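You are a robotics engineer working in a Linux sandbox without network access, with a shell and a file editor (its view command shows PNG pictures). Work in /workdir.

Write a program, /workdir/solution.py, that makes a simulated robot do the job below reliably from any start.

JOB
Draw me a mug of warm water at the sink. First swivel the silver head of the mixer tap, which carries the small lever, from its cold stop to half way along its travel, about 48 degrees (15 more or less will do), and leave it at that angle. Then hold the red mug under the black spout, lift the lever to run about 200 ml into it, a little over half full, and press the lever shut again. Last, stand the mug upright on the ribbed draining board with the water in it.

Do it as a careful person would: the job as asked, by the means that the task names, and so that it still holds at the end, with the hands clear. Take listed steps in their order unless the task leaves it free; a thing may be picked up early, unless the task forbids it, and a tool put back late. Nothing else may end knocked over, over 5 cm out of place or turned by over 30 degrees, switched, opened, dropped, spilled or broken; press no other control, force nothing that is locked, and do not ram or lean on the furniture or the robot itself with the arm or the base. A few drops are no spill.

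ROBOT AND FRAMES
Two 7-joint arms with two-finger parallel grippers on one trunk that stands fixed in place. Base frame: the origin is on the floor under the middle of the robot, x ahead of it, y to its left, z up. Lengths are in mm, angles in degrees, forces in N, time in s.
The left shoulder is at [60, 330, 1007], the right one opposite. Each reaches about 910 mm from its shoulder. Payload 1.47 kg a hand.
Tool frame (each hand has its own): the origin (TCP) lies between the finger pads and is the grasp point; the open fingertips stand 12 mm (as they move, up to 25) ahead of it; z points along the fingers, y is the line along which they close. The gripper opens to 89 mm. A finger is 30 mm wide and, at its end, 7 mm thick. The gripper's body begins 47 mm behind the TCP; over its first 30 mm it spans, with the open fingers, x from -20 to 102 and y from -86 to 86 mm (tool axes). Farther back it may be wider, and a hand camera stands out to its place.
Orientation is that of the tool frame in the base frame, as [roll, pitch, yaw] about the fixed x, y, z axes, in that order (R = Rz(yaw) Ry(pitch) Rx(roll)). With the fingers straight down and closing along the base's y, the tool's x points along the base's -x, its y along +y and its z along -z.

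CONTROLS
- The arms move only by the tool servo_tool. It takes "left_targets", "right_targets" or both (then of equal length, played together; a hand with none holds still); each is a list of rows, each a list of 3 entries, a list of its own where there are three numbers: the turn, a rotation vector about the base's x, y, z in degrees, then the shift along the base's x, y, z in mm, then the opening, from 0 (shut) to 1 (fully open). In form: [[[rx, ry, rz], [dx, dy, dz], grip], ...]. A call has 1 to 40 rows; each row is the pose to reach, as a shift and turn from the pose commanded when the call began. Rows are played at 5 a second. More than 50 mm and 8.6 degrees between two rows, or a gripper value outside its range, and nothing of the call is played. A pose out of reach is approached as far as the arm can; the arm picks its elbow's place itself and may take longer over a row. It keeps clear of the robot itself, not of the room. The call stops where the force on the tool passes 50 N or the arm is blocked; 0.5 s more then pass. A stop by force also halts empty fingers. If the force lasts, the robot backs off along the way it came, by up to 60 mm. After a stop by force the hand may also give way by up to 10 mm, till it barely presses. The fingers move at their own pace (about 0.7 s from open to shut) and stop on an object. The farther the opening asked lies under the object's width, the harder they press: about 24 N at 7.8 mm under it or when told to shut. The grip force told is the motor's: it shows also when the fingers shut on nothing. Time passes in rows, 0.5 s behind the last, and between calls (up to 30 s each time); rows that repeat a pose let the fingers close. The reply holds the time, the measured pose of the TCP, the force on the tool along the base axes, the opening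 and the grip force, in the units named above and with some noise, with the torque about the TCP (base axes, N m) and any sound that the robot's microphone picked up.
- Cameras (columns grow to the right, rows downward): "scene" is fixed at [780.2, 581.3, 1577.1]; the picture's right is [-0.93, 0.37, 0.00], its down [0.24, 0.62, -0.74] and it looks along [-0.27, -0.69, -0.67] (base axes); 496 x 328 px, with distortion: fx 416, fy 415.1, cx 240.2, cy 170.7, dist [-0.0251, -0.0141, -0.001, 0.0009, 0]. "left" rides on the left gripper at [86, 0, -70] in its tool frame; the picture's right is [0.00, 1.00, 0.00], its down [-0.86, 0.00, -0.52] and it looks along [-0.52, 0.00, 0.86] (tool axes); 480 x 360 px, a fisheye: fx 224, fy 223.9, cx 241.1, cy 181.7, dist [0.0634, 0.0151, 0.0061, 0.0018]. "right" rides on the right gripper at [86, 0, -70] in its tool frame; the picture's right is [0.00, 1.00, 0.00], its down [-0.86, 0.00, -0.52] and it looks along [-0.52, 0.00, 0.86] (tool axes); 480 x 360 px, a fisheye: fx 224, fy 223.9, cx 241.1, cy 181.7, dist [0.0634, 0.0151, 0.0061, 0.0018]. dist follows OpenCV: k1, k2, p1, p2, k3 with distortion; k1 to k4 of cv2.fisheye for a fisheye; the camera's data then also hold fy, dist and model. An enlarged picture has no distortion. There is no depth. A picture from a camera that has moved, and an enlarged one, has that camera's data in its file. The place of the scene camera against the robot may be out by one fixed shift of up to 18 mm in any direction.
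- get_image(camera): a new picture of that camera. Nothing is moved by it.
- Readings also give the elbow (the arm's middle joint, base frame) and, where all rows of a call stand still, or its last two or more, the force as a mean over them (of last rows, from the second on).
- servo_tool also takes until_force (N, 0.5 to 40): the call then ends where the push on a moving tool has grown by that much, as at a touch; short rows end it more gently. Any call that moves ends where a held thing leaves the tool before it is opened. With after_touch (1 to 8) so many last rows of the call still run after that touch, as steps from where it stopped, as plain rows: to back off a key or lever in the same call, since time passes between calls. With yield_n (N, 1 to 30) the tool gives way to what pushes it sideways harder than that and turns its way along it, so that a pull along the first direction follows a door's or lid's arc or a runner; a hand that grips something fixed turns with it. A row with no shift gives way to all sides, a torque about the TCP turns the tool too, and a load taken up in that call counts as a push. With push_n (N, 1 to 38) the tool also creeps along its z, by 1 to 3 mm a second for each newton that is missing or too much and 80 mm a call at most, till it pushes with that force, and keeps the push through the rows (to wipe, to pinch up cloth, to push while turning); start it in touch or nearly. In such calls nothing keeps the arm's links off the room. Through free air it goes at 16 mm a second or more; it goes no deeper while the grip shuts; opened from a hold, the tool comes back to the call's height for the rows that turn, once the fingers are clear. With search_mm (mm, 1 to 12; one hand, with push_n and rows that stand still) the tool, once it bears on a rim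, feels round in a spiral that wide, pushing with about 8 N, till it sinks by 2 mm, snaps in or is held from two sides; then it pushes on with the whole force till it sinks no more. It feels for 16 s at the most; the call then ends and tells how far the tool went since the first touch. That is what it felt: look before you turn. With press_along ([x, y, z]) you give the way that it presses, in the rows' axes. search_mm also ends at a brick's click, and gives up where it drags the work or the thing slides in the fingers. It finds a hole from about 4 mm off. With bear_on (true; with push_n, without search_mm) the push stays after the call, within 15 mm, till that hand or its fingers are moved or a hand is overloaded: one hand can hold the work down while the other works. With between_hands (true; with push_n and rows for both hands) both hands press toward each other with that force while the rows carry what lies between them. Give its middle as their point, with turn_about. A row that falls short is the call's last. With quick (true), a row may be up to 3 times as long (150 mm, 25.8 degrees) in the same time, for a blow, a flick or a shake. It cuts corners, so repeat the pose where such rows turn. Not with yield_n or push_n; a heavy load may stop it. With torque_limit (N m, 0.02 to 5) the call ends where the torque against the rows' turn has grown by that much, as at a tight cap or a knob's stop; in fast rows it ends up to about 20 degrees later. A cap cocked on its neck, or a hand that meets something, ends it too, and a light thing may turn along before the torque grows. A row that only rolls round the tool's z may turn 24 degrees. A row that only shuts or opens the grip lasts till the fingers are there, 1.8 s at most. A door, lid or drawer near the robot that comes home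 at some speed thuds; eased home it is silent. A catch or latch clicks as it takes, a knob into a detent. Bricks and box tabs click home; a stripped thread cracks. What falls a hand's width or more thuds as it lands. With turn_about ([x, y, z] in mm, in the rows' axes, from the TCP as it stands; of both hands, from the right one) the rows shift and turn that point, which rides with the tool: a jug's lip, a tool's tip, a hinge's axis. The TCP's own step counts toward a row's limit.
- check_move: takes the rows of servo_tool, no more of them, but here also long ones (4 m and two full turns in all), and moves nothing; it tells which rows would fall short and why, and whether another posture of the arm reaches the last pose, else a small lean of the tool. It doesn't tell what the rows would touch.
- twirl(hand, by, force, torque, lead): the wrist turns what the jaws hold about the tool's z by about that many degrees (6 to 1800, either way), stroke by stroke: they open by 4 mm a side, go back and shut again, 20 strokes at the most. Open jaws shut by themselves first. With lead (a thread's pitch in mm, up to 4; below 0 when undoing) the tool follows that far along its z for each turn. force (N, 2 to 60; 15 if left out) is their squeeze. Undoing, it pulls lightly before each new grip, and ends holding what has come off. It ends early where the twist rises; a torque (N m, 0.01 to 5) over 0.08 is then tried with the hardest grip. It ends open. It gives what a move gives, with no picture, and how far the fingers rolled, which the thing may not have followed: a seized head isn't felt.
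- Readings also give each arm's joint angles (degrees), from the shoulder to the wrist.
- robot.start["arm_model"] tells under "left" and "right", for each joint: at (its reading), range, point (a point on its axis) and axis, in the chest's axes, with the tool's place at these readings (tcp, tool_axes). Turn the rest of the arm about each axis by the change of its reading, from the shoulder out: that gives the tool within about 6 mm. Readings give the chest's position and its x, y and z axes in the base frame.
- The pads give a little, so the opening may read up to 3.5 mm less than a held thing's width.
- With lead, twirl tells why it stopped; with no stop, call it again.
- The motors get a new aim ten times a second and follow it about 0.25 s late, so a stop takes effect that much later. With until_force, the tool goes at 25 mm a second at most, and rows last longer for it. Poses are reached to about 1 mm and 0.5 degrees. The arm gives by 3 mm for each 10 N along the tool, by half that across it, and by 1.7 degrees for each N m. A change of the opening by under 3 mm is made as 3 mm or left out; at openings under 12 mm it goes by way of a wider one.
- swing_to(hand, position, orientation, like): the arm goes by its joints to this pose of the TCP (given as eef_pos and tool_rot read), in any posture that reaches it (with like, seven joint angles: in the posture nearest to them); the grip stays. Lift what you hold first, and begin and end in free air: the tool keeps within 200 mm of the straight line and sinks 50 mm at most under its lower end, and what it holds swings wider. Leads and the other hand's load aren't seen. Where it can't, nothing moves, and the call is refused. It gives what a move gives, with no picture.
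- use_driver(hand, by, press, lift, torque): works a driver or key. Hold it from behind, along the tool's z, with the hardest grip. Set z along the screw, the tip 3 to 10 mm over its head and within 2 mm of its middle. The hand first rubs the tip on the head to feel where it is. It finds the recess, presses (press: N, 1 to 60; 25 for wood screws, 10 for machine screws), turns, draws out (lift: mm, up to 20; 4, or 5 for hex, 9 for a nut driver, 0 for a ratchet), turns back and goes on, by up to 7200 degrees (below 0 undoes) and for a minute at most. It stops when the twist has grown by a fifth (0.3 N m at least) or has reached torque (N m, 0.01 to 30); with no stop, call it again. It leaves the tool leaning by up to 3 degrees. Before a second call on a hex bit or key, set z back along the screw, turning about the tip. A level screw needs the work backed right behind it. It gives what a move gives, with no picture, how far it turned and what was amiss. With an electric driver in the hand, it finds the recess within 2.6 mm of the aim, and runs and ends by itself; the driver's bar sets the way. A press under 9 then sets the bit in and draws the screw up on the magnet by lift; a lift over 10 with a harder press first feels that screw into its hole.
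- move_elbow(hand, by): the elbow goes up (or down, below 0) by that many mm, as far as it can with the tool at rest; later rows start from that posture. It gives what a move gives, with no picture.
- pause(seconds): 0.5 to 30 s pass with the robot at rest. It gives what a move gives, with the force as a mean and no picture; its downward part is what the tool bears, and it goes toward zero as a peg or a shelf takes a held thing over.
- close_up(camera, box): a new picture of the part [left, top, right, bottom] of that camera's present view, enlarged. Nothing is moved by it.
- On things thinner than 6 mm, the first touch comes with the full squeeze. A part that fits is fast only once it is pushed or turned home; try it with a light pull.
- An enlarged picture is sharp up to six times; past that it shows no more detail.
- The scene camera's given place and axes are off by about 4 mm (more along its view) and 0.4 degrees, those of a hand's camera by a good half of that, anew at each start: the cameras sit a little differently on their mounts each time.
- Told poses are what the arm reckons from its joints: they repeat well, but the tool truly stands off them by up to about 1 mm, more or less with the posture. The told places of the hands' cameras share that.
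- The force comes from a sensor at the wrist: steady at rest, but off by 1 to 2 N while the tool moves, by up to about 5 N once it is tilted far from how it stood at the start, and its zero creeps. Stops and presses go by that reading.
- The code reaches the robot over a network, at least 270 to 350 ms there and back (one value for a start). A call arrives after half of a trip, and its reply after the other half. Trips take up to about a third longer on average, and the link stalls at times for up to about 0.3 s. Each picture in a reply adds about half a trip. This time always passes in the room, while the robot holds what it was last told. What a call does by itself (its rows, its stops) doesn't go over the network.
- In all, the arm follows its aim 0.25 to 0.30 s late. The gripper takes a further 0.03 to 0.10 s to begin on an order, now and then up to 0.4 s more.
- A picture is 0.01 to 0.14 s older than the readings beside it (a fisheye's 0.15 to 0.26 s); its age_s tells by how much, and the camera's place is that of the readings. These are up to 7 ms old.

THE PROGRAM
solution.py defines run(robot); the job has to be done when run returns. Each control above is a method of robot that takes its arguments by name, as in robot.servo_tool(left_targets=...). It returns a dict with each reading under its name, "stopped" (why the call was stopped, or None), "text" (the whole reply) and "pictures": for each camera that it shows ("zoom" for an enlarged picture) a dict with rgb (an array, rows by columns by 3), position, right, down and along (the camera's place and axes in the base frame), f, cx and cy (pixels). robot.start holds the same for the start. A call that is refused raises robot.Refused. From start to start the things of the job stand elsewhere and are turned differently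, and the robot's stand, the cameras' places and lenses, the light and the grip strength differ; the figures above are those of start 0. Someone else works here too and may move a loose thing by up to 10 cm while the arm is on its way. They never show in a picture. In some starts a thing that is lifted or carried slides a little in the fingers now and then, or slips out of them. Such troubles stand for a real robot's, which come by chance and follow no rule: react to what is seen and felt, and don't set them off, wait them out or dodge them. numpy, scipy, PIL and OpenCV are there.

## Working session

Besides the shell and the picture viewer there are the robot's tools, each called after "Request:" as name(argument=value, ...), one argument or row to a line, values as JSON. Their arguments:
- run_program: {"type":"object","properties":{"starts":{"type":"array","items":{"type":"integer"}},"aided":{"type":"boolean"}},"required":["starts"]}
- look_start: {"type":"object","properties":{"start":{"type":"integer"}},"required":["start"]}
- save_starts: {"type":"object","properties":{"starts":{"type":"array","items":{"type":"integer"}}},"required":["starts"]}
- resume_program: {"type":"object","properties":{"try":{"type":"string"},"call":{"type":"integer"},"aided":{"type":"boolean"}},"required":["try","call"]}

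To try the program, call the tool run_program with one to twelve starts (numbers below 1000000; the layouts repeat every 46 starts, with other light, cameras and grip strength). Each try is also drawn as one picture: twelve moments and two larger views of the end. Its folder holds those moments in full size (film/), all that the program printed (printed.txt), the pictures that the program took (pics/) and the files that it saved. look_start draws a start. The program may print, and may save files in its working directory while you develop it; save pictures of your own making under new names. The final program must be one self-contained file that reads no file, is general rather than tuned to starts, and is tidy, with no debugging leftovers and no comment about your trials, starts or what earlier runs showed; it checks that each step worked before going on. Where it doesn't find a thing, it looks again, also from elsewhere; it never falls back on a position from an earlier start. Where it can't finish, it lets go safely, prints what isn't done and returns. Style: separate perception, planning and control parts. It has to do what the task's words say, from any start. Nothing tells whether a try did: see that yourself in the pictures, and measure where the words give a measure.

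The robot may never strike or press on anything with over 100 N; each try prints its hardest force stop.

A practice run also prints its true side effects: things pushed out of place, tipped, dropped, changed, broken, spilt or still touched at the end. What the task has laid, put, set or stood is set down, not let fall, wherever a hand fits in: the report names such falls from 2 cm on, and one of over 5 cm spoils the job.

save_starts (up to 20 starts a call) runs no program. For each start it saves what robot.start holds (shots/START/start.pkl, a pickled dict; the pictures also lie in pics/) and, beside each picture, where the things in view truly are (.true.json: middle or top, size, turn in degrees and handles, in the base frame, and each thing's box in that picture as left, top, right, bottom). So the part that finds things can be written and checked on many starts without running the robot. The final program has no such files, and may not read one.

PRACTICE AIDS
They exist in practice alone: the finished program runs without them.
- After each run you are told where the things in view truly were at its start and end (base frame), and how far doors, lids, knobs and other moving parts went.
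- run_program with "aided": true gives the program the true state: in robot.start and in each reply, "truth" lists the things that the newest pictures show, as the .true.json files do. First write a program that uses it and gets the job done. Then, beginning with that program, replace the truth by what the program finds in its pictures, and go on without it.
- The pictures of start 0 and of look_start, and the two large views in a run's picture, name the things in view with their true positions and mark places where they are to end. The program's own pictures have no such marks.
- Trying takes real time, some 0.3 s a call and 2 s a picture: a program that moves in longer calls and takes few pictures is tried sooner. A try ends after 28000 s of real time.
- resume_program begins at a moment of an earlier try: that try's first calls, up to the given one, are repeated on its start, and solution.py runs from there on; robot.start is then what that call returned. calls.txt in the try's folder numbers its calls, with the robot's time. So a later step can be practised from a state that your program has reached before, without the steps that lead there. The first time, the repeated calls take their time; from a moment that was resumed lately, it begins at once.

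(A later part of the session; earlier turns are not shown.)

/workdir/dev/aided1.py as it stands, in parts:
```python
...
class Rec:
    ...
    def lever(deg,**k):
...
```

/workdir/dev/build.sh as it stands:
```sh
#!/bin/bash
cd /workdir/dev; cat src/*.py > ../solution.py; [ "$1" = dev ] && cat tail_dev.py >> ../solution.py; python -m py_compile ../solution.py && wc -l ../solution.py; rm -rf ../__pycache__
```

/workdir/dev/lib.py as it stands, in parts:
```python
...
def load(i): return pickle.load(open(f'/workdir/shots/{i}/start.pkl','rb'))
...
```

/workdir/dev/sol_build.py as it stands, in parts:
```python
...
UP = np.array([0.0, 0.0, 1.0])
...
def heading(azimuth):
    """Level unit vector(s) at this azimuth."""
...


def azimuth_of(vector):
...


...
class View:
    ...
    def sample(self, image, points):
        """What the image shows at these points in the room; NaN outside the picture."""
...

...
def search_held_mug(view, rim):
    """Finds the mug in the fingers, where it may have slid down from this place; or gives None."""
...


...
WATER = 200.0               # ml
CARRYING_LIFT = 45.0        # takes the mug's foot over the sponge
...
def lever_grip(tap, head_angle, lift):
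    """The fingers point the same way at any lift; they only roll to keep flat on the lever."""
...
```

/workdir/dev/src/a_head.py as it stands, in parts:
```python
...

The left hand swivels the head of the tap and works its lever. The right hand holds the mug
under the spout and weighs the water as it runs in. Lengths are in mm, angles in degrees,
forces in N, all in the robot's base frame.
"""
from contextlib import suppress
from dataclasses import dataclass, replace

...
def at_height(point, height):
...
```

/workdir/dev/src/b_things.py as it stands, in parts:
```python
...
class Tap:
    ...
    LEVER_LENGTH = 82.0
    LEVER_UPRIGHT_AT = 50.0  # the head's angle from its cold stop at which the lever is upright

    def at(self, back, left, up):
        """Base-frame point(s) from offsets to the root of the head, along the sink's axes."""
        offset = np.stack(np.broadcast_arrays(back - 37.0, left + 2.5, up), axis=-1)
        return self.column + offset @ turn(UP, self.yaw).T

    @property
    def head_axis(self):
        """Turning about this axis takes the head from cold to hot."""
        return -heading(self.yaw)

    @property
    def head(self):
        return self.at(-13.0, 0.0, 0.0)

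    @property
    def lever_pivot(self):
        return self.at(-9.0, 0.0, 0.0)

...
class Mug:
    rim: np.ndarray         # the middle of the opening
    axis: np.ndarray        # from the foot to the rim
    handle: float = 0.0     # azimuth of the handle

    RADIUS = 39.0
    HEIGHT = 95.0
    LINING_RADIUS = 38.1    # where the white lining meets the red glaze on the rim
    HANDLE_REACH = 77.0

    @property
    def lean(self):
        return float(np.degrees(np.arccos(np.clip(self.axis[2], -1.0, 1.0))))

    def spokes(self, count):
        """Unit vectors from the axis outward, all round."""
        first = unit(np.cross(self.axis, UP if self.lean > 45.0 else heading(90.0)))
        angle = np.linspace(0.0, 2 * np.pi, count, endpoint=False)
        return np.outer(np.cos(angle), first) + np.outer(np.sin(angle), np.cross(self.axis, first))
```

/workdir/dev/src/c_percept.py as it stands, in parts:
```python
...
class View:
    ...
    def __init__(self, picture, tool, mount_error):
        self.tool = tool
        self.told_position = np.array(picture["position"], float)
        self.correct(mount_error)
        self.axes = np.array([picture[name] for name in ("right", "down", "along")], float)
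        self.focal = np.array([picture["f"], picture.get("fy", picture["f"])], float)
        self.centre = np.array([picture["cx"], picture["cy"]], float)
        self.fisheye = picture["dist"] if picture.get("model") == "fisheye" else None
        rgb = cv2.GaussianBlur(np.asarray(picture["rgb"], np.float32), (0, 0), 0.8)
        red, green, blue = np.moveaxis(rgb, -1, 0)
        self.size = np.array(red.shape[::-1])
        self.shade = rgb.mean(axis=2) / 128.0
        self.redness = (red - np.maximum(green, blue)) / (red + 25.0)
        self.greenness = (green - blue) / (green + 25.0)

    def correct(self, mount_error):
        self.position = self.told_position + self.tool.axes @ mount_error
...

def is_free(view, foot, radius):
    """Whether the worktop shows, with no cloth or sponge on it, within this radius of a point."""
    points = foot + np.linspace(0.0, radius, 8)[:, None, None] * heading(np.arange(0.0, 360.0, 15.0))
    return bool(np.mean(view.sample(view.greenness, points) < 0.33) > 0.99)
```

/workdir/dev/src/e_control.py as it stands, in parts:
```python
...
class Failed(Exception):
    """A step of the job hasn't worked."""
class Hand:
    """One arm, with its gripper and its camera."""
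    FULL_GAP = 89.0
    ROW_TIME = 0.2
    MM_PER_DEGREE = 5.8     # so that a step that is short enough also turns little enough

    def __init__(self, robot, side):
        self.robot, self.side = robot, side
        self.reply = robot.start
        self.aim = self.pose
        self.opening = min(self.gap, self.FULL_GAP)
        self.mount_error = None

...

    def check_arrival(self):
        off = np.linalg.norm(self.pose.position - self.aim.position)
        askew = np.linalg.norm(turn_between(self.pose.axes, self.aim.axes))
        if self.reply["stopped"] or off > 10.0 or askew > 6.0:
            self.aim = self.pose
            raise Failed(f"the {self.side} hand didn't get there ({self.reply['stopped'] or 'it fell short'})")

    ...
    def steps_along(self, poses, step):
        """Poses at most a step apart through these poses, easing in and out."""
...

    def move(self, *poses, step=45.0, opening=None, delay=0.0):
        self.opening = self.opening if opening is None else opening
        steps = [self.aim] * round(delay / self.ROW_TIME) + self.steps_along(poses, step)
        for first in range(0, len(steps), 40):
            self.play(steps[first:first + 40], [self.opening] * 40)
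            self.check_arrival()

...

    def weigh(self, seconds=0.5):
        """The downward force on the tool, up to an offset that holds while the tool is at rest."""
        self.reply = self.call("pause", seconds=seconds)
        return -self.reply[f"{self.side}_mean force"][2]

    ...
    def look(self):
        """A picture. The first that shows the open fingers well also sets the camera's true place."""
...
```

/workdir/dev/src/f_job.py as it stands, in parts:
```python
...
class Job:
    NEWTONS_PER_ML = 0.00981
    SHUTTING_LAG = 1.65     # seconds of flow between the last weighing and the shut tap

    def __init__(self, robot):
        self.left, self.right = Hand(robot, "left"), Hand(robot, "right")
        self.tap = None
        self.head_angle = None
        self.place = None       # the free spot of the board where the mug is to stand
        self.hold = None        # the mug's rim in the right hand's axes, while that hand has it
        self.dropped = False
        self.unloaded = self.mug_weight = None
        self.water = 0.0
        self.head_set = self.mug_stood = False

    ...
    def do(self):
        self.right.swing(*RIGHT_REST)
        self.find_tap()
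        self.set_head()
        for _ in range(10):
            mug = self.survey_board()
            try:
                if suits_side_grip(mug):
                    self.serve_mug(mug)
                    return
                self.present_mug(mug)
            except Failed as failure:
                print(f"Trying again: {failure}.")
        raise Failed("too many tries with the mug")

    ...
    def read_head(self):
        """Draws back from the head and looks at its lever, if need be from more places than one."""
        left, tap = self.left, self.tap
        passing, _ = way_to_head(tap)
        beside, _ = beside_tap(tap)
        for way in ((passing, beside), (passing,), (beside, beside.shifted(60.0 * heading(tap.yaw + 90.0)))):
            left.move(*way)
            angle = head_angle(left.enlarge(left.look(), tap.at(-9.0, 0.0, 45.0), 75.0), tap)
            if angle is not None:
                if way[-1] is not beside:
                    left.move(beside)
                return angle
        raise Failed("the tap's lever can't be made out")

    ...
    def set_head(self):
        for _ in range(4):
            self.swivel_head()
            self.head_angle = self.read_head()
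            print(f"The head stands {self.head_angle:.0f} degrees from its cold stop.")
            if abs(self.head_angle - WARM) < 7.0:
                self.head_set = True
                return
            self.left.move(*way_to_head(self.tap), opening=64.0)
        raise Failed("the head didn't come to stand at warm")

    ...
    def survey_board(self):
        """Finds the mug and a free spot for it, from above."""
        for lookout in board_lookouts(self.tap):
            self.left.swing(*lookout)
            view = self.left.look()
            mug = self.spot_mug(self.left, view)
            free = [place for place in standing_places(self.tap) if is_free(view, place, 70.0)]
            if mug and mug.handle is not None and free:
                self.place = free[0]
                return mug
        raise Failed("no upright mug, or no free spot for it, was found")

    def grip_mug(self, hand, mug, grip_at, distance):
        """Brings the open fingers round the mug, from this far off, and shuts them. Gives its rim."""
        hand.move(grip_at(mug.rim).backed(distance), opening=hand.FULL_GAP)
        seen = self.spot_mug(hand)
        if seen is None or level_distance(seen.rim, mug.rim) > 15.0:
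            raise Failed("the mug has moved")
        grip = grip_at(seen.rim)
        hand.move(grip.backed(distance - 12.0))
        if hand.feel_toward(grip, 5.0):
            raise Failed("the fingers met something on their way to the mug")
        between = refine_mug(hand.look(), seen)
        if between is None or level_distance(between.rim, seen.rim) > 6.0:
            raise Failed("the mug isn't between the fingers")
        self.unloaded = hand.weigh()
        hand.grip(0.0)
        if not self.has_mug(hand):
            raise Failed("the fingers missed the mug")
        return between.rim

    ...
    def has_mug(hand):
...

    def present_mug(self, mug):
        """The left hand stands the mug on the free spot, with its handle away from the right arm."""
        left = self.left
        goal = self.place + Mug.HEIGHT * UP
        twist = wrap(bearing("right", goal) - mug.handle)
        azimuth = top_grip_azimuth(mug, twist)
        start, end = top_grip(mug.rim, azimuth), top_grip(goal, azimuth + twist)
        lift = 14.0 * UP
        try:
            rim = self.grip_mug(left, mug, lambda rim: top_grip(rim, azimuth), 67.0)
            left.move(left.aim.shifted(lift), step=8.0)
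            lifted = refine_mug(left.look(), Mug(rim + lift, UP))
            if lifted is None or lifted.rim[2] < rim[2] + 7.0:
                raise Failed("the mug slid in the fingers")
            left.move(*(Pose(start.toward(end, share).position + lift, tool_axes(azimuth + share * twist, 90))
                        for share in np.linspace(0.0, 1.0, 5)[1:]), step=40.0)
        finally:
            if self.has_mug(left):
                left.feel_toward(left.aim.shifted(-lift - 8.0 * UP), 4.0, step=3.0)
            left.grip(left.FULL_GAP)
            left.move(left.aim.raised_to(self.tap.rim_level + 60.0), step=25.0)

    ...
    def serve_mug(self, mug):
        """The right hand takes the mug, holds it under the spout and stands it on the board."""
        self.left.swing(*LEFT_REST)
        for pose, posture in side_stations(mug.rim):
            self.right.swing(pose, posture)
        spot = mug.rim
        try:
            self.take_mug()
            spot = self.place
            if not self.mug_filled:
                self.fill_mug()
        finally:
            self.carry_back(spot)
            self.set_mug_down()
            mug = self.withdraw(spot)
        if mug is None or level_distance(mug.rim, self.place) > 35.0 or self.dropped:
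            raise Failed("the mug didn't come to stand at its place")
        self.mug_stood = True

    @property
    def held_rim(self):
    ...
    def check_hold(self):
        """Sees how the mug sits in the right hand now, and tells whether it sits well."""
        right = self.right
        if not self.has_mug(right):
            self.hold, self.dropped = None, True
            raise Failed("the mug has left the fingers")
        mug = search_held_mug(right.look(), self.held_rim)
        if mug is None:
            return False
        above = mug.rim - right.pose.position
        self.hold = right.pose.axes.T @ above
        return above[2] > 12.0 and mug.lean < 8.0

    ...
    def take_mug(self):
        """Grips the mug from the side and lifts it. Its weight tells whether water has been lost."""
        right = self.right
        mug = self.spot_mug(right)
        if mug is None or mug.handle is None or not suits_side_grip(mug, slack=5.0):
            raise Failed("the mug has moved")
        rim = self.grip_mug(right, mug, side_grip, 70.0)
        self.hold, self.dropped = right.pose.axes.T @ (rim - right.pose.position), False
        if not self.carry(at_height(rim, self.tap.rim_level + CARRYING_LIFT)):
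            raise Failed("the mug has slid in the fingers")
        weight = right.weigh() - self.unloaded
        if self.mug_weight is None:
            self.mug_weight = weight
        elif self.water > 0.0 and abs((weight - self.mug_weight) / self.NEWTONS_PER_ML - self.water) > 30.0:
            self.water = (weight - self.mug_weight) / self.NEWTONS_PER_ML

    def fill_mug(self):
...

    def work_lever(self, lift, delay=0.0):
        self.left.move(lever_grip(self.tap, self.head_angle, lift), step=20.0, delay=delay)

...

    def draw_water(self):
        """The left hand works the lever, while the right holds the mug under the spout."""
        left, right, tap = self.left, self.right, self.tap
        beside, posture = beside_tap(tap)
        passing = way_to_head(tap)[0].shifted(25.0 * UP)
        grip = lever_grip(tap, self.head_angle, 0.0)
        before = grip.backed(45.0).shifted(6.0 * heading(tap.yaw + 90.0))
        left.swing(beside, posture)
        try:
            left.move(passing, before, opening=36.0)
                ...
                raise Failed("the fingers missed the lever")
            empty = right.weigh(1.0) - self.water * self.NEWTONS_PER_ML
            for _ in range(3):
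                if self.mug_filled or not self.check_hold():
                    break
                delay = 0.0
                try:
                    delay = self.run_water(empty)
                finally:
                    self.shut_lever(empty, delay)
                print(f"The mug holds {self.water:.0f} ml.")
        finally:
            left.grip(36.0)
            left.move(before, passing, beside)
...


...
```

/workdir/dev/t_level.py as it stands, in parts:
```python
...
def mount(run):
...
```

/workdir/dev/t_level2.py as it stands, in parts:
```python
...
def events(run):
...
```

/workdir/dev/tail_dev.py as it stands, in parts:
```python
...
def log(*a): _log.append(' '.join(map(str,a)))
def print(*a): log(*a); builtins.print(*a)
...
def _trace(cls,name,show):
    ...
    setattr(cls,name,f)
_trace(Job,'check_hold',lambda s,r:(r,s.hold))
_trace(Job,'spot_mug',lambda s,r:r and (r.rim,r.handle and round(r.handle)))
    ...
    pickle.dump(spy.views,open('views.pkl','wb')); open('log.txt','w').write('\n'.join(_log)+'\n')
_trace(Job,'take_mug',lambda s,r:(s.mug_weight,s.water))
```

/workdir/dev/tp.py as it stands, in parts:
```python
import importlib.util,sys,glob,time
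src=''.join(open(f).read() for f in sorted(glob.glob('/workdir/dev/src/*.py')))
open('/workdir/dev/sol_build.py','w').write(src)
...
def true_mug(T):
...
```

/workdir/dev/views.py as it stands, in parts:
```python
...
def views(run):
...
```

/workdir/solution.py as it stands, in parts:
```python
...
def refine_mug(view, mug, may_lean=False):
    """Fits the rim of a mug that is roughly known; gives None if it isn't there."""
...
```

View /workdir/view/a.png

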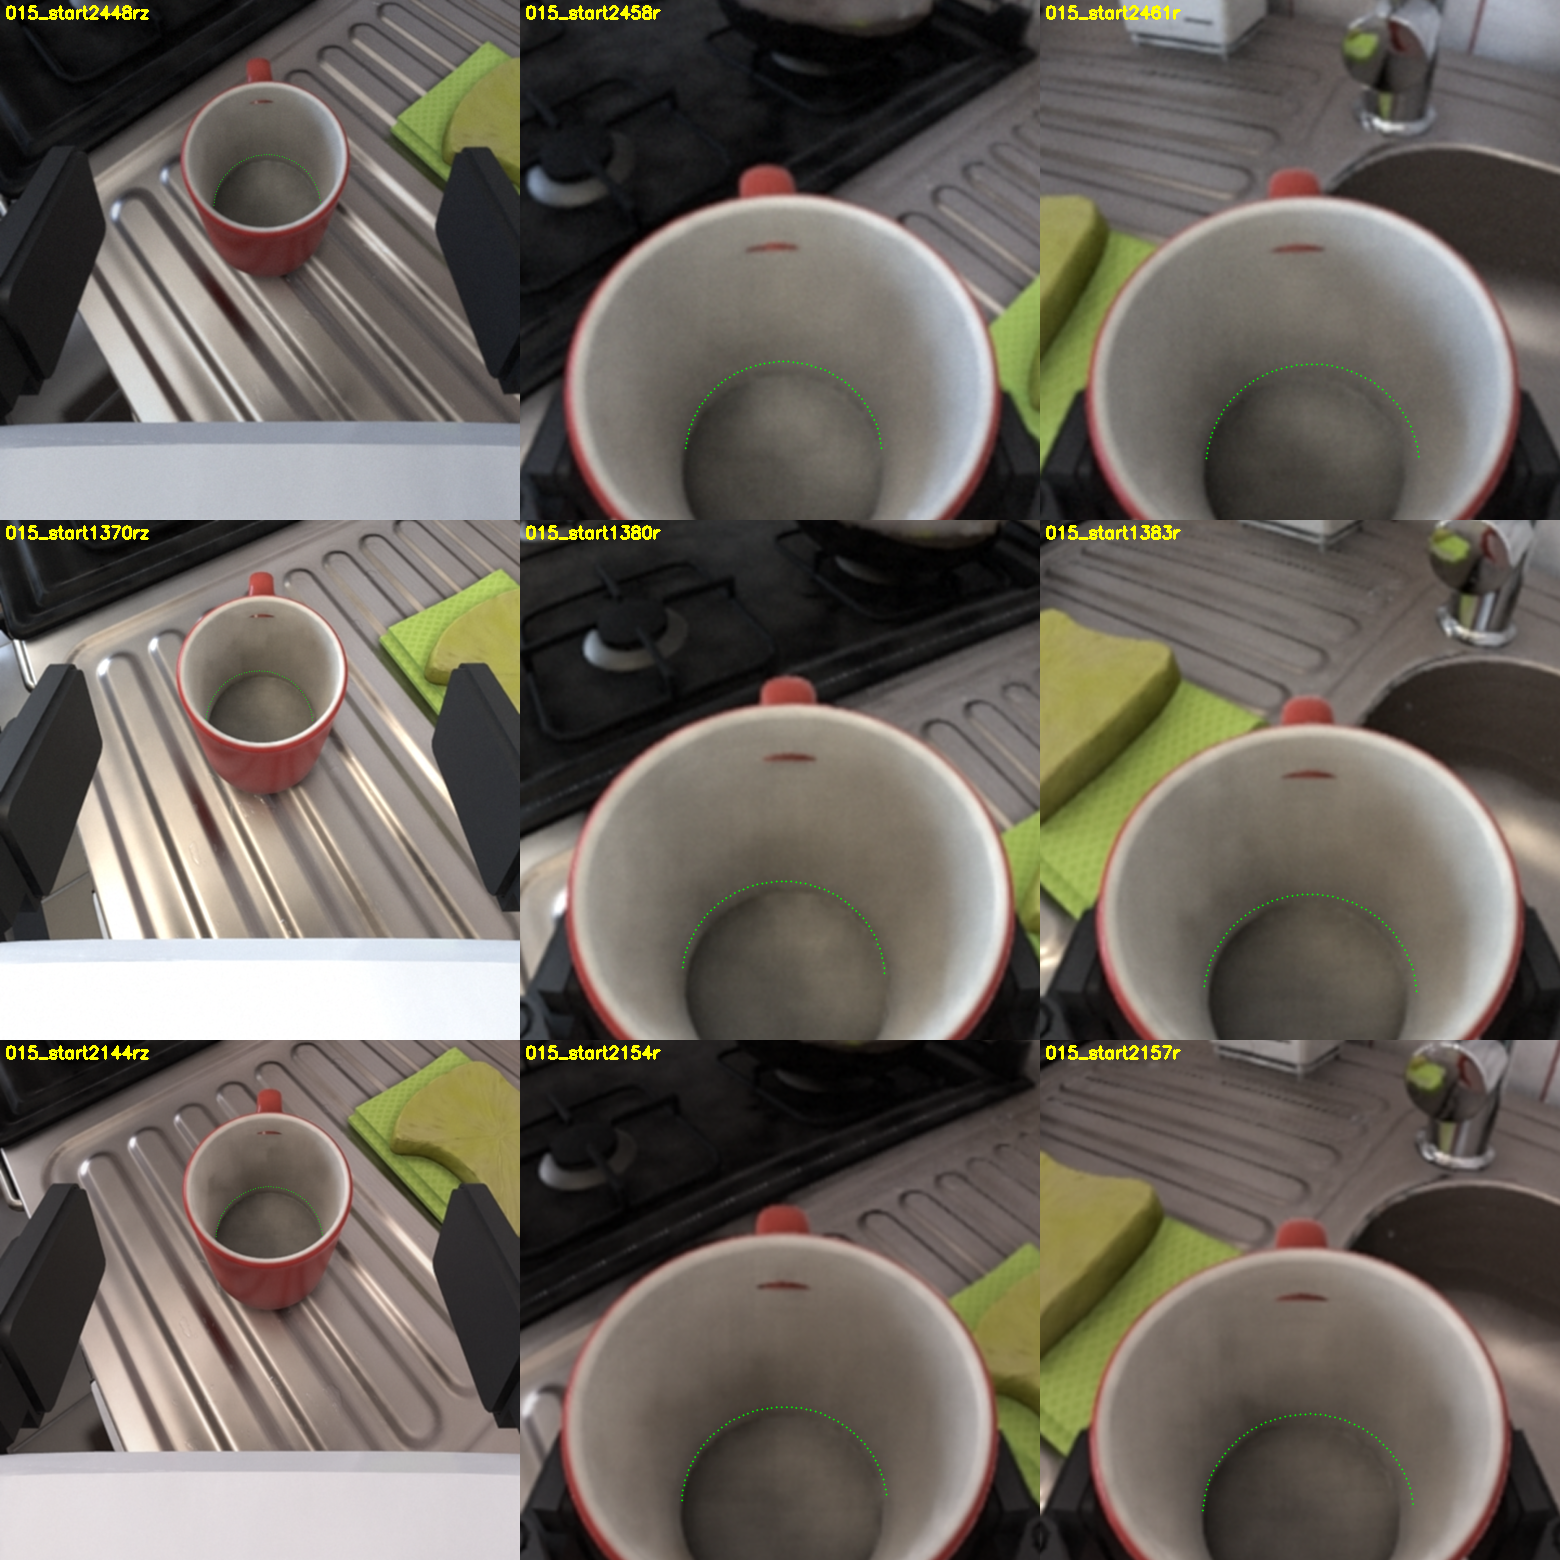

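```bash
cd /workdir/dev; cat > t_level3.py <<'EOF'
from t_level2 import *
from multiprocessing import Pool
def prof(v,img,mug,lo=0,hi=90,q=50,h=1.0):
    az=azimuth_of(mug.rim-v.position)
    a=np.linspace(lo,hi,30); sp=heading(az+np.r_[-a,a])
    ds=np.arange(5,90,0.5)
    P=(mug.rim-ds[:,None]*mug.axis)[:,None]+35*sp[None]
    a=v.sample(img,P+h*UP+0.4*h*sp)-v.sample(img,P-h*UP-0.4*h*sp)
    s=np.percentile(np.nan_to_num(a),q,axis=1); d=ds[s.argmax()]
    return d,s.max(),s[np.abs(ds-d)>6].max()
def one(run):
    V=views(run); E={'right':mount(run),'left':np.zeros(3)}
    ev=events(run); idx=[i for i,e in enumerate(ev) if e[2] is not None]; n=ev[idx[0]][3]; out=[]
    for l,c,T,last in V:
        if l.endswith('r') and last['right_finger_gap']<85:
            v=mk(c,last,E); mug=search_held_mug(v,v.tool.position+v.tool.axes@[31,0,-5])
            if mug is None: continue
            rgb=cv2.GaussianBlur(c['rgb'].astype(np.float32),(0,0),0.8)+8
            R,G,B=np.moveaxis(np.log(rgb),-1,0)
            out.append((run,l,int(l[:-1])>n,[prof(v,im,mug,h=1.2) for im in (R,(R+G+B)/3,R-B,R-(G+B)/2)]))
    return out
if __name__=='__main__':
    res=sum(Pool(8).map(one,sys.argv[1:]),[])
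    for run,l,f,p in res:
        if f: print(run,l,' | '.join('%.1f %.3f %.3f'%x for x in p))
    e=np.array([p for _,_,f,p in res if not f]); print('empty',len(e),'max score',e[:,:,1].max(0),'d of max',np.sort(e[:,0,0])[:10],np.sort(e[:,2,0])[:10])
EOF
python t_level3.py $(cd ../runs; ls -d 015_* 011_*)
```

```text
011_start1 83r 36.0 0.254 0.068 | 36.0 0.193 0.078 | 36.0 0.112 0.013 | 36.0 0.091 0.012
011_start1 85r 37.0 0.276 0.049 | 37.0 0.214 0.056 | 36.5 0.112 0.019 | 36.5 0.095 0.020
011_start10 59r 38.5 0.215 0.040 | 38.5 0.159 0.049 | 37.0 0.103 0.009 | 37.0 0.086 0.011
011_start10 61r 37.5 0.247 0.048 | 37.5 0.184 0.048 | 37.0 0.109 0.015 | 37.0 0.093 0.017
011_start11 77r 36.0 0.210 0.096 | 35.5 0.151 0.101 | 36.0 0.107 0.014 | 36.5 0.087 0.013
011_start11 79r 36.5 0.235 0.089 | 36.5 0.178 0.092 | 36.5 0.110 0.018 | 36.0 0.090 0.016
011_start12 76r 36.0 0.227 0.042 | 36.0 0.171 0.049 | 35.5 0.099 0.015 | 35.5 0.084 0.013
011_start12 78r 38.0 0.228 0.045 | 38.0 0.172 0.046 | 37.0 0.101 0.020 | 37.0 0.086 0.020
011_start2 76r 35.0 0.241 0.055 | 35.5 0.185 0.061 | 35.5 0.107 0.016 | 35.5 0.091 0.016
011_start2 78r 37.0 0.251 0.048 | 37.0 0.194 0.050 | 36.0 0.115 0.025 | 36.0 0.098 0.024
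011_start3 91r 36.5 0.261 0.048 | 36.5 0.198 0.050 | 36.0 0.118 0.012 | 36.0 0.099 0.013
011_start3 93r 37.5 0.270 0.058 | 37.5 0.201 0.050 | 37.0 0.116 0.015 | 37.0 0.098 0.017
011_start4 84r 37.0 0.160 0.084 | 37.0 0.109 0.089 | 37.5 0.093 0.012 | 37.5 0.078 0.011
011_start4 86r 38.0 0.219 0.059 | 38.0 0.161 0.066 | 38.0 0.106 0.023 | 38.0 0.089 0.021
011_start5 84r 35.0 0.233 0.056 | 35.0 0.181 0.062 | 35.0 0.094 0.016 | 35.0 0.078 0.014
011_start5 86r 36.5 0.235 0.049 | 36.5 0.175 0.053 | 36.5 0.104 0.029 | 36.0 0.088 0.027
011_start6 79r 36.5 0.240 0.084 | 36.5 0.179 0.089 | 36.5 0.107 0.016 | 37.0 0.090 0.015
011_start6 81r 37.0 0.264 0.071 | 37.0 0.197 0.080 | 37.0 0.116 0.025 | 37.0 0.097 0.024
011_start7 76r 36.5 0.215 0.066 | 36.5 0.157 0.076 | 36.0 0.106 0.018 | 36.0 0.089 0.018
011_start7 78r 35.0 0.238 0.048 | 35.0 0.183 0.055 | 35.5 0.103 0.019 | 35.5 0.087 0.020
011_start8 84r 36.0 0.201 0.064 | 35.5 0.141 0.071 | 35.5 0.114 0.015 | 35.5 0.095 0.014
011_start8 86r 36.0 0.247 0.047 | 36.0 0.188 0.055 | 35.5 0.118 0.019 | 35.0 0.098 0.020
011_start9 76r 37.0 0.207 0.081 | 37.0 0.152 0.089 | 37.0 0.099 0.018 | 37.0 0.083 0.017
011_start9 78r 38.0 0.248 0.068 | 38.0 0.194 0.074 | 37.5 0.102 0.025 | 37.5 0.086 0.023
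015_start13 105r 33.0 0.190 0.054 | 33.0 0.133 0.065 | 33.0 0.107 0.011 | 33.0 0.089 0.010
015_start13 107r 34.0 0.219 0.054 | 34.0 0.162 0.062 | 33.5 0.112 0.010 | 33.5 0.095 0.011
015_start14 131r 36.0 0.214 0.089 | 36.0 0.150 0.098 | 36.0 0.108 0.012 | 36.0 0.087 0.011
015_start14 133r 36.0 0.263 0.056 | 36.0 0.203 0.066 | 36.0 0.105 0.016 | 36.5 0.088 0.018
015_start15 91r 34.5 0.234 0.059 | 34.5 0.177 0.061 | 35.0 0.108 0.007 | 35.0 0.092 0.011
015_start15 93r 34.5 0.258 0.058 | 34.5 0.190 0.064 | 34.5 0.113 0.018 | 34.0 0.099 0.019
015_start16 83r 36.0 0.224 0.041 | 36.0 0.158 0.048 | 35.0 0.121 0.010 | 35.0 0.102 0.013
015_start16 85r 36.0 0.242 0.041 | 36.0 0.176 0.038 | 35.5 0.123 0.016 | 35.5 0.104 0.019
015_start17 82r 40.0 0.236 0.079 | 40.0 0.173 0.090 | 40.5 0.106 0.012 | 40.5 0.090 0.012
015_start17 84r 40.0 0.270 0.067 | 40.0 0.206 0.073 | 40.0 0.114 0.012 | 40.0 0.098 0.014
015_start18 79r 35.5 0.196 0.050 | 35.5 0.145 0.057 | 36.0 0.090 0.013 | 37.0 0.074 0.012
015_start18 81r 37.0 0.229 0.041 | 37.0 0.168 0.047 | 36.5 0.107 0.030 | 36.5 0.090 0.026
015_start19 91r 31.0 0.299 0.088 | 31.0 0.231 0.092 | 31.5 0.113 0.017 | 31.0 0.094 0.014
015_start19 93r 30.5 0.289 0.086 | 30.5 0.227 0.093 | 31.5 0.113 0.024 | 31.0 0.094 0.021
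015_start20 78r 33.5 0.240 0.049 | 35.5 0.184 0.047 | 33.5 0.113 0.017 | 33.5 0.093 0.016
015_start20 80r 34.0 0.251 0.054 | 34.0 0.183 0.051 | 33.5 0.118 0.026 | 33.5 0.099 0.024
015_start21 79r 35.0 0.210 0.063 | 35.0 0.149 0.067 | 35.0 0.104 0.015 | 35.0 0.085 0.014
015_start21 81r 35.0 0.221 0.056 | 35.0 0.164 0.067 | 36.0 0.093 0.019 | 35.0 0.078 0.017
015_start23 79r 35.0 0.204 0.081 | 35.0 0.146 0.086 | 35.5 0.108 0.014 | 35.0 0.089 0.012
015_start23 81r 34.5 0.238 0.077 | 34.5 0.174 0.082 | 35.0 0.116 0.021 | 35.0 0.097 0.019
015_start24 78r 37.0 0.101 0.043 | 5.5 0.052 0.038 | 36.5 0.093 0.014 | 36.0 0.080 0.015
015_start24 89r 13.5 0.291 0.050 | 13.5 0.265 0.055 | 14.5 0.093 0.011 | 14.5 0.080 0.012
015_start24 91r 14.0 0.285 0.044 | 13.5 0.235 0.050 | 14.5 0.111 0.014 | 14.5 0.096 0.016
015_start25 80r 31.0 0.245 0.070 | 31.0 0.184 0.077 | 31.0 0.110 0.019 | 31.0 0.092 0.017
015_start25 82r 32.0 0.268 0.052 | 32.0 0.213 0.052 | 31.5 0.111 0.030 | 31.5 0.094 0.027
empty 99 max score [0.12 0.11 0.02 0.02] d of max [ 5.  10.5 10.5 11.  11.  11.5 12.  12.  12.  12.5] [45.  47.5 48.5 52.  53.5 57.  57.5 61.  61.5 62. ]
```

```bash
cd /workdir/dev; cat > t_level4.py <<'EOF'
from t_level3 import *
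from scipy.stats import theilslopes
if __name__=='__main__':
  res=Pool(8).map(one,sys.argv[1:]); rows=[]
  for run,r in zip(sys.argv[1:],res):
    d=[p[2][0] for _,l,f,p in r if f]; d=d[0] if '24' in run else np.mean(d)
    seen=(87.5-d)*3.848
    ev=events(run); idx=[i for i,e in enumerate(ev) if e[2] is not None]; i0=j=idx[0]
    while ev[j][2] is not None: j+=1
    R=np.array([[e[1],e[2]] for e in ev[i0:j]]); dur=ev[j][1]-ev[i0-1][1]
    fl=[np.polyfit(*R.T,1)[0],np.polyfit(*R[1:].T,1)[0],theilslopes(R[:,1],R[:,0])[0],np.median(np.diff(R[:,1])/np.diff(R[:,0]))]
    rows.append([seen-f*dur for f in fl]+[seen-ev[j+2][2]]); print(run,round(seen),np.round(rows[-1]),np.round(np.diff(R[:,1])/np.diff(R[:,0]),1))
  print(np.mean(rows,0),np.std(rows,0))
EOF
python t_level4.py $(cd ../runs; ls -d 015_* 011_*)
```

```text
011_start1 197 [ 5.  3.  4.  4. 12.] [19.3 20.8 20.  20.8]
011_start10 194 [ 6. -5.  3. -2.  1.] [17.9 22.3 21.5]
011_start11 197 [ 0. -1.  2.  5.  5.] [19.2 19.2 20.  18.5 22.3]
011_start12 197 [ 4. -3.  6. 10.  7.] [18.6 20.  23.8 20.7]
011_start2 199 [1. 1. 0. 0. 4.] [22.3 21.4 22.3 21.3]
011_start3 196 [ 4. -2.  5.  8.  5.] [19.2 21.5 23.8 20.8]
011_start4 191 [ 4. -3.  6.  5. -6.] [15.7 21.4 18.5 19.2]
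011_start5 199 [ 2. -4.  3.  5.  3.] [20.  22.1 21.5 25. ]
011_start6 195 [  9.  -3.   3.  -3. -12.] [19.3 23.6 23.6]
011_start7 199 [ 2. -3.  2.  2.  1.] [17.1 17.9 19.3 20. ]
011_start8 200 [5. 4. 5. 5. 9.] [21.5 18.5 23.8 20.8]
011_start9 193 [-0. -6. -0. -0. -8.] [19.2 21.5 23.1 21.5]
015_start13 209 [ 17.   3.  12.   7. -18.] [13.6 21.5 19.3 22.1]
015_start14 198 [-3. -4. -0. -0.  5.] [22.3 22.3 22.3 23.8]
015_start15 203 [  1.  -0.   1.   7. -20.] [19.3 23.8 18.6 20.7]
015_start16 201 [  2.   2.   3.   7. -10.] [19.3 21.5 19.3 20. ]
015_start17 182 [  5.   9.   5.   5. -20.] [22.9 20.7 21.5]
015_start18 197 [ 7.  1.  9. 11. -6.] [18.5 19.2 20.  23.3]
015_start19 215 [16. 17. 16. 13. -9.] [21.5 20.7 20.  21.5]
015_start20 208 [14.  6. 16. 18. 11.] [20.7 21.5 24.3]
015_start21 200 [-2. -5. -1.  6.  7.] [20.8 19.2 24.6 20. ]
015_start23 201 [ 9.  8.  7. 14. -6.] [19.2 23.1 21.5 18.6]
015_start24 196 [ 0.  4.  0. -0. 31.] [23.1 22.3 21.4]
015_start25 216 [ 5.  5.  3.  0. 13.] [20.  18.6 20.8 17.1 23.1]
[4.63 0.91 4.63 5.26 0.12] [ 5.09  5.28  4.59  5.11 11.77]
```

```bash
cd /workdir/dev; cat lib.py | head -30; python - <<'EOF'
import json,glob,numpy as np
rows=[]
for s in range(46):
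    T={}
    for f in glob.glob(f'/workdir/shots/{s}/**/*.true.json',recursive=True):
        d=json.load(open(f)); d=d if isinstance(d,list) else d.get('things',d)
        for t in d: T[t['name']]=t
    if 'mug' not in T or 'tap heat knob' not in T: print(s,'missing',list(T)[:3]); continue
    K=np.array(T['tap heat knob']['pivot']); m=T['mug']; a=np.radians(m['yaw'])
    M=np.array(m['centre'])[:2]-19*np.array([np.cos(a),np.sin(a)])
    rows.append((s,*K[:2],*(M-K[:2]).round(),m['yaw']))
for r in rows: print(r)
EOF
```

```text
import json,pickle,numpy as np,cv2
from scipy.spatial.transform import Rotation as Rot
def load(i): return pickle.load(open(f'/workdir/shots/{i}/start.pkl','rb'))
def truth(i):
    T={}
    for c in ['scene','left','right']:
        for t in json.load(open(f'/workdir/shots/{i}/pics/000_{c}.true.json'))['things']:
            T.setdefault(t['name'],t)
    return T
def rv(v): return Rot.from_rotvec(v).as_matrix()
def tool_R(az,tilt,roll=0):
    a,t=np.radians([az,tilt])
    z=np.array([np.cos(a)*np.cos(t),np.sin(a)*np.cos(t),-np.sin(t)])
    y=np.array([-np.sin(a),np.cos(a),0]); x=np.cross(y,z)
    return np.c_[x,y,z]@rv([0,0,np.radians(roll)])
class Arm:
    def __init__(s,st,hand):
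        m=st['arm_model'][hand]; c=np.array(st['chest position'])
        s.at=np.array(m['at']); s.rng=np.array(m['range']); s.p=np.array(m['point'])+c
        s.ax=np.array(m['axis']); s.ax/=np.linalg.norm(s.ax,axis=1)[:,None]
        s.tcp=np.array(m['tcp'])+c; s.R=np.array(m['tool_axes']).T
    def fk(s,q):
        R=np.eye(3);t=np.zeros(3);P=[];A=[]
        for i in range(7):
            p=R@s.p[i]+t; a=R@s.ax[i]; P.append(p);A.append(a)
            th=np.radians(q[i]-s.at[i]); K=np.array([[0,-a[2],a[1]],[a[2],0,-a[0]],[-a[1],a[0],0]])
            Q=np.eye(3)+np.sin(th)*K+(1-np.cos(th))*K@K
            R=Q@R; t=Q@(t-p)+p
        return R@s.tcp+t,R@s.R,np.array(P),np.array(A)
    def ik(s,p,R,q0,n=80,margin=3):
(0, np.float64(858.0), np.float64(-61.0), np.float64(-374.0), np.float64(176.0), 57.0)
(1, np.float64(758.0), np.float64(-60.0), np.float64(-313.0), np.float64(301.0), 169.0)
(2, np.float64(758.0), np.float64(-60.0), np.float64(-355.0), np.float64(176.0), 107.0)
(3, np.float64(708.0), np.float64(-11.0), np.float64(-433.0), np.float64(184.0), -6.0)
(4, np.float64(758.0), np.float64(-61.0), np.float64(-388.0), np.float64(92.0), -70.0)
(5, np.float64(758.0), np.float64(-11.0), np.float64(-366.0), np.float64(287.0), -34.0)
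(6, np.float64(858.0), np.float64(-61.0), np.float64(-417.0), np.float64(269.0), -100.0)
(7, np.float64(758.0), np.float64(-111.0), np.float64(-355.0), np.float64(181.0), -169.0)
(8, np.float64(808.0), np.float64(-11.0), np.float64(-325.0), np.float64(268.0), -138.0)
(9, np.float64(758.0), np.float64(-111.0), np.float64(-349.0), np.float64(55.0), 37.0)
(10, np.float64(808.0), np.float64(-11.0), np.float64(-405.0), np.float64(137.0), 74.0)
(11, np.float64(758.0), np.float64(-61.0), np.float64(-336.0), np.float64(242.0), -125.0)
(12, np.float64(758.0), np.float64(-61.0), np.float64(-315.0), np.float64(262.0), -99.0)
(13, np.float64(708.0), np.float64(-10.0), np.float64(-333.0), np.float64(241.0), 130.0)
(14, np.float64(808.0), np.float64(-10.0), np.float64(-338.0), np.float64(159.0), -23.0)
(15, np.float64(808.0), np.float64(-10.0), np.float64(-363.0), np.float64(90.0), -105.0)
(16, np.float64(758.0), np.float64(-10.0), np.float64(-329.0), np.float64(234.0), 98.0)
(17, np.float64(858.0), np.float64(-60.0), np.float64(-399.0), np.float64(258.0), 93.0)
(18, np.float64(708.0), np.float64(-111.0), np.float64(-314.0), np.float64(196.0), -160.0)
(19, np.float64(808.0), np.float64(-11.0), np.float64(-387.0), np.float64(180.0), 146.0)
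(20, np.float64(808.0), np.float64(-11.0), np.float64(-391.0), np.float64(171.0), 135.0)
(21, np.float64(758.0), np.float64(-10.0), np.float64(-364.0), np.float64(215.0), -71.0)
(22, np.float64(808.0), np.float64(-111.0), np.float64(-320.0), np.float64(315.0), -177.0)
(23, np.float64(858.0), np.float64(-60.0), np.float64(-332.0), np.float64(145.0), 151.0)
(24, np.float64(808.0), np.float64(-111.0), np.float64(-386.0), np.float64(315.0), -27.0)
(25, np.float64(708.0), np.float64(-61.0), np.float64(-354.0), np.float64(119.0), -121.0)
(26, np.float64(808.0), np.float64(-111.0), np.float64(-395.0), np.float64(108.0), -112.0)
(27, np.float64(708.0), np.float64(-11.0), np.float64(-308.0), np.float64(148.0), -171.0)
(28, np.float64(708.0), np.float64(-111.0), np.float64(-341.0), np.float64(138.0), -10.0)
(29, np.float64(758.0), np.float64(-60.0), np.float64(-373.0), np.float64(189.0), -178.0)
(30, np.float64(808.0), np.float64(-111.0), np.float64(-360.0), np.float64(185.0), -76.0)
(31, np.float64(808.0), np.float64(-60.0), np.float64(-307.0), np.float64(137.0), -85.0)
(32, np.float64(758.0), np.float64(-111.0), np.float64(-411.0), np.float64(305.0), -39.0)
(33, np.float64(808.0), np.float64(-11.0), np.float64(-354.0), np.float64(165.0), -19.0)
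(34, np.float64(858.0), np.float64(-61.0), np.float64(-315.0), np.float64(119.0), -91.0)
(35, np.float64(708.0), np.float64(-61.0), np.float64(-352.0), np.float64(233.0), -76.0)
(36, np.float64(708.0), np.float64(-10.0), np.float64(-320.0), np.float64(227.0), -87.0)
(37, np.float64(758.0), np.float64(-61.0), np.float64(-369.0), np.float64(257.0), -64.0)
(38, np.float64(808.0), np.float64(-111.0), np.float64(-326.0), np.float64(306.0), -76.0)
(39, np.float64(758.0), np.float64(-60.0), np.float64(-417.0), np.float64(267.0), -1.0)
(40, np.float64(858.0), np.float64(-61.0), np.float64(-341.0), np.float64(129.0), 164.0)
(41, np.float64(808.0), np.float64(-61.0), np.float64(-358.0), np.float64(106.0), -158.0)
(42, np.float64(758.0), np.float64(-111.0), np.float64(-387.0), np.float64(167.0), 43.0)
(43, np.float64(858.0), np.float64(-60.0), np.float64(-334.0), np.float64(188.0), 173.0)
(44, np.float64(858.0), np.float64(-61.0), np.float64(-353.0), np.float64(178.0), -126.0)
(45, np.float64(708.0), np.float64(-10.0), np.float64(-336.0), np.float64(100.0), -131.0)
```

```bash
cd /workdir/dev; cp -r src src_015; python - <<'EOF'
import re
def sub(f,a,b):
    p='/workdir/dev/src/'+f; s=open(p).read(); assert s.count(a)==1,(f,a,s.count(a)); open(p,'w').write(s.replace(a,b))
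sub('a_head.py','''The left hand swivels the head of the tap and works its lever. The right hand holds the mug
under the spout and weighs the water as it runs in. Lengths are in mm, angles in degrees,
forces in N, all in the robot's base frame.
"""
from contextlib''','''The left hand swivels the head of the tap and works its lever. The right hand holds the mug
under the spout: its wrist feels how fast the water runs, and its camera reads the water line.
Lengths are in mm, angles in degrees, forces in N, all in the robot's base frame.
"""
import time
from contextlib''')
sub('a_head.py','''from scipy.spatial.transform import Rotation
''','''from scipy.spatial.transform import Rotation
from scipy.stats import theilslopes
''')
sub('b_things.py','''    HANDLE_REACH = 77.0
''','''    INNER_RADIUS = 35.0
    INNER_DEPTH = 87.5
''')
sub('c_percept.py','''        self.greenness = (green - blue) / (green + 25.0)
''','''        self.greenness = (green - blue) / (green + 25.0)
        self.warmth = np.log((red + 8.0) / (blue + 8.0))
''')
sub('c_percept.py','''def is_free(view, foot, radius):''','''def water_in(view, mug):
    """The ml in the mug, from where its lining turns bluish; None if no water line shows."""
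    depths = np.arange(4.0, Mug.INNER_DEPTH, 0.5)
    spokes = heading(azimuth_of(mug.rim - view.position) + np.linspace(-90.0, 90.0, 61))
    lines = (mug.rim - np.outer(depths, mug.axis))[:, None] + Mug.INNER_RADIUS * spokes
    upward = 1.2 * UP + 0.5 * spokes
    steps = view.sample(view.warmth, lines + upward) - view.sample(view.warmth, lines - upward)
    steps = np.median(np.nan_to_num(steps), axis=1)
    if steps.max() < 0.055:
        return None
    return float(np.pi * Mug.INNER_RADIUS ** 2 * (Mug.INNER_DEPTH - depths[steps.argmax()]) / 1000.0)


def is_free(view, foot, radius):''')
sub('e_control.py','''    ROW_TIME = 0.2
''','')
sub('e_control.py','''    def move(self, *poses, step=45.0, opening=None, delay=0.0):
        self.opening = self.opening if opening is None else opening
        steps = [self.aim] * round(delay / self.ROW_TIME) + self.steps_along(poses, step)
''','''    def move(self, *poses, step=45.0, opening=None):
        self.opening = self.opening if opening is None else opening
        steps = self.steps_along(poses, step)
''')
sub('e_control.py','''    def weigh(self, seconds=0.5):
        """The downward force on the tool, up to an offset that holds while the tool is at rest."""
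''','''    def weigh(self, seconds):
        """The downward force on the tool, up to an offset that holds while both arms are at rest."""
''')
sub('e_control.py','''    def check_arrival(self):''','''    @property
    def time(self):
        return self.reply["time"]

    def check_arrival(self):''')
sub('f_job.py','''    SHUTTING_LAG = 1.65     # seconds of flow between the last weighing and the shut tap
''','''    USUAL_FLOW = 21.0       # ml a second; counts till the flow has been weighed
    SHUTTING_LAG = 1.7      # seconds of flow between the order to shut the lever and the last drop
''')
sub('f_job.py','''        self.unloaded = self.mug_weight = None
        self.water = 0.0
''','''        self.lever_lift = 12.0
        self.water = 0.0
''')
sub('f_job.py','''            mug = self.survey_board()
            try:''','''            mug, view = self.survey_board()
            try:''')
sub('f_job.py','''                self.present_mug(mug)
''','''                self.present_mug(mug, view)
''')
sub('f_job.py','''        """Finds the mug and a free spot for it, from above."""''','''        """Finds a free spot for the mug, from above. Gives the mug and the view that shows it."""''')
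sub('f_job.py','''                self.place = free[0]
                return mug
''','''                self.place = free[0]
                return mug, view
''')
sub('f_job.py','''        self.unloaded = hand.weigh()
''','')
sub('f_job.py','''    def present_mug(self, mug):''','''    def present_mug(self, mug, view):''')
sub('f_job.py','''        lift = 14.0 * UP
''','''        way = np.linspace(at_height(mug.rim, self.tap.worktop), self.place, 8)
        lift = (14.0 if all(is_free(view, foot, 50.0) for foot in way) else CARRYING_LIFT) * UP
''')
sub('f_job.py','''lifted.rim[2] < rim[2] + 7.0:''','''lifted.rim[2] < rim[2] + lift[2] - 7.0:''')
sub('f_job.py','''        """Sees how the mug sits in the right hand now, and tells whether it sits well."""
        right = self.right
        if not self.has_mug(right):
            self.hold, self.dropped = None, True
            raise Failed("the mug has left the fingers")
        mug = search_held_mug(right.look(), self.held_rim)
        if mug is None:
            return False
''','''        """Sees how full the mug is and how it sits in the right hand. Tells whether it sits well."""
        right = self.right
        if not self.has_mug(right):
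            self.hold, self.dropped, self.water = None, True, 0.0
            raise Failed("the mug has left the fingers")
        view = right.look()
        mug = search_held_mug(view, self.held_rim)
        if mug is None:
            return False
        self.water = water_in(view, mug) or self.water
''')
sub('f_job.py','''        """Grips the mug from the side and lifts it. Its weight tells whether water has been lost."""''','''        """Grips the mug from the side and lifts it."""''')
sub('f_job.py','''        weight = right.weigh() - self.unloaded
        if self.mug_weight is None:
            self.mug_weight = weight
        elif self.water > 0.0 and abs((weight - self.mug_weight) / self.NEWTONS_PER_ML - self.water) > 30.0:
            self.water = (weight - self.mug_weight) / self.NEWTONS_PER_ML
''','')
s=open('/workdir/dev/src/f_job.py').read()
i=s.index('    def work_lever'); j=s.index('    def draw_water')
s=s[:i]+'''    def work_lever(self, lift):
        self.left.move(lever_grip(self.tap, self.head_angle, lift), step=20.0)

    def weigh_water(self, seconds):
        """The time, and the load on the right hand counted in ml: only its changes tell anything."""
        load = self.right.weigh(seconds) / self.NEWTONS_PER_ML
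        return self.right.time, load

    def run_water(self):
        """Lifts the lever till the water runs well, and returns when it is time to shut it."""
        while self.lever_lift < 23.0:
            self.work_lever(self.lever_lift)
            before, flow, weighings = self.water, self.USUAL_FLOW, []
            while flow > 8.0:
                time_left = (WATER - self.water) / flow - self.SHUTTING_LAG
                if time_left < 2.0:
                    time.sleep(max(time_left, 0.0))
                    self.water = WATER
                    return
                weighings.append(self.weigh_water(0.5))
                if not self.has_mug(self.right):
                    return
                if len(weighings) > 1:
                    times, loads = np.transpose(weighings)
                    flow = max(theilslopes(loads, times)[0], 0.0)
                self.water = before + flow * (self.right.time - self.left.time)
            self.lever_lift += 2.5
        raise Failed("no water reaches the mug")

    def shut_lever(self):
        """Presses the lever home, and makes sure that the water has stopped."""
        for lift in (-5.0, -6.0, -7.5):
            with suppress(Failed):
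                self.work_lever(lift)
                (_, first), (_, second) = self.weigh_water(1.0), self.weigh_water(1.0)
                if second < first + 8.0:
                    return
        raise Failed("the tap still runs")

'''+s[j:]
open('/workdir/dev/src/f_job.py','w').write(s)
sub('f_job.py','''            empty = right.weigh(1.0) - self.water * self.NEWTONS_PER_ML
            for _ in range(3):
                if self.mug_filled or not self.check_hold():
                    break
                delay = 0.0
                try:
                    delay = self.run_water(empty)
                finally:
                    self.shut_lever(empty, delay)
                print(f"The mug holds {self.water:.0f} ml.")
''','''            for _ in range(4):
                if not self.check_hold() or self.mug_filled:
                    break
                try:
                    self.run_water()
                finally:
                    self.shut_lever()
''')
sub('f_job.py','''        left, right, tap = self.left, self.right, self.tap
        beside, posture''','''        left, tap = self.left, self.tap
        beside, posture''')
sub('f_job.py','''        self.mug_stood = True
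''','''        self.mug_stood = True
        print(f"The mug stands on the draining board with {self.water:.0f} ml in it.")
''')
EOF
grep -n HANDLE_REACH src/*; sed -n '/def draw_water/,$p' src/f_job.py
```

```text
    def draw_water(self):
        """The left hand works the lever, while the right holds the mug under the spout."""
        left, tap = self.left, self.tap
        beside, posture = beside_tap(tap)
        passing = way_to_head(tap)[0].shifted(25.0 * UP)
        grip = lever_grip(tap, self.head_angle, 0.0)
        before = grip.backed(45.0).shifted(6.0 * heading(tap.yaw + 90.0))
        left.swing(beside, posture)
        try:
            left.move(passing, before, opening=36.0)
            if left.feel_toward(grip, 8.0) or not 5.0 < left.grip(0.0) < 15.0:
                raise Failed("the fingers missed the lever")
            for _ in range(4):
                if not self.check_hold() or self.mug_filled:
                    break
                try:
                    self.run_water()
                finally:
                    self.shut_lever()
        finally:
            left.grip(36.0)
            left.move(before, passing, beside)
            left.swing(*LEFT_REST)
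        if not self.mug_filled:
            raise Failed("the mug isn't full enough")


def run(robot):
    job = Job(robot)
    try:
        job.do()
    except Failed as failure:
        print(f"Stopped: {failure}. Not done: {'; '.join(job.left_undone())}.")
```

```bash
cd /workdir/dev; python - <<'EOF'
def sub(f,a,b):
    p='/workdir/dev/'+f; s=open(p).read(); assert s.count(a)==1,(f,a,s.count(a)); open(p,'w').write(s.replace(a,b))
sub('src/f_job.py','if len(weighings) > 1:','if len(weighings) > 2:')
sub('src/f_job.py','''        if not self.mug_filled:
            raise Failed("the mug isn't full enough")
''','')
sub('src/f_job.py','''        self.mug_stood = True
''','''        if not self.mug_filled:
            raise Failed("the mug isn't full enough")
        self.mug_stood = True
''')
sub('tail_dev.py',"_trace(Job,'take_mug',lambda s,r:(s.mug_weight,s.water))\n","")
sub('tail_dev.py',"(r,s.hold))","(r,s.hold,round(s.water)))")
EOF
./build.sh dev; python -m pyflakes ../solution.py 2>&1 | head; cat > t_w.py <<'EOF'
from t_level3 import *
def one2(run):
    V=views(run); E={'right':mount(run),'left':np.zeros(3)}; out=[]
    for l,c,T,last in V:
        if l.endswith('r') and last['right_finger_gap']<85:
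            v=mk(c,last,E); mug=search_held_mug(v,v.tool.position+v.tool.axes@[31,0,-5])
            out.append(mug and water_in(v,mug))
    l,c,T,last=V[-1]; v=mk(c,last,E); out.append(water_in(v,refine_mug(v,Mug(true_mug(T)[0],UP))))
    return run,[o and round(o) for o in out]
if __name__=='__main__':
    for r in Pool(8).map(one2,sys.argv[1:]): print(*r)
EOF
python t_w.py $(cd ../runs; ls -d 015_*)
```

```text
1111 ../solution.py
python3.13: No module named pyflakes
015_start13 [None, None, None, None, None, 210, 208, 208]
015_start14 [None, None, None, None, None, None, 198, 198, 196]
015_start15 [None, None, None, None, 204, 206, 204]
015_start16 [None, None, None, None, 202, 200, 202]
015_start17 [None, None, None, None, 181, 183, 181]
015_start18 [None, None, None, None, 196, 196, 198]
015_start19 [None, None, None, None, 216, 217, 217]
015_start20 [None, None, None, None, 208, 208, 206]
015_start21 [None, None, None, None, 202, 200, 198]
015_start23 [None, None, None, None, 202, 202, 202]
015_start24 [None, None, None, None, 196, 281, 281, 281]
015_start25 [None, None, None, None, 217, 216, 217]
```

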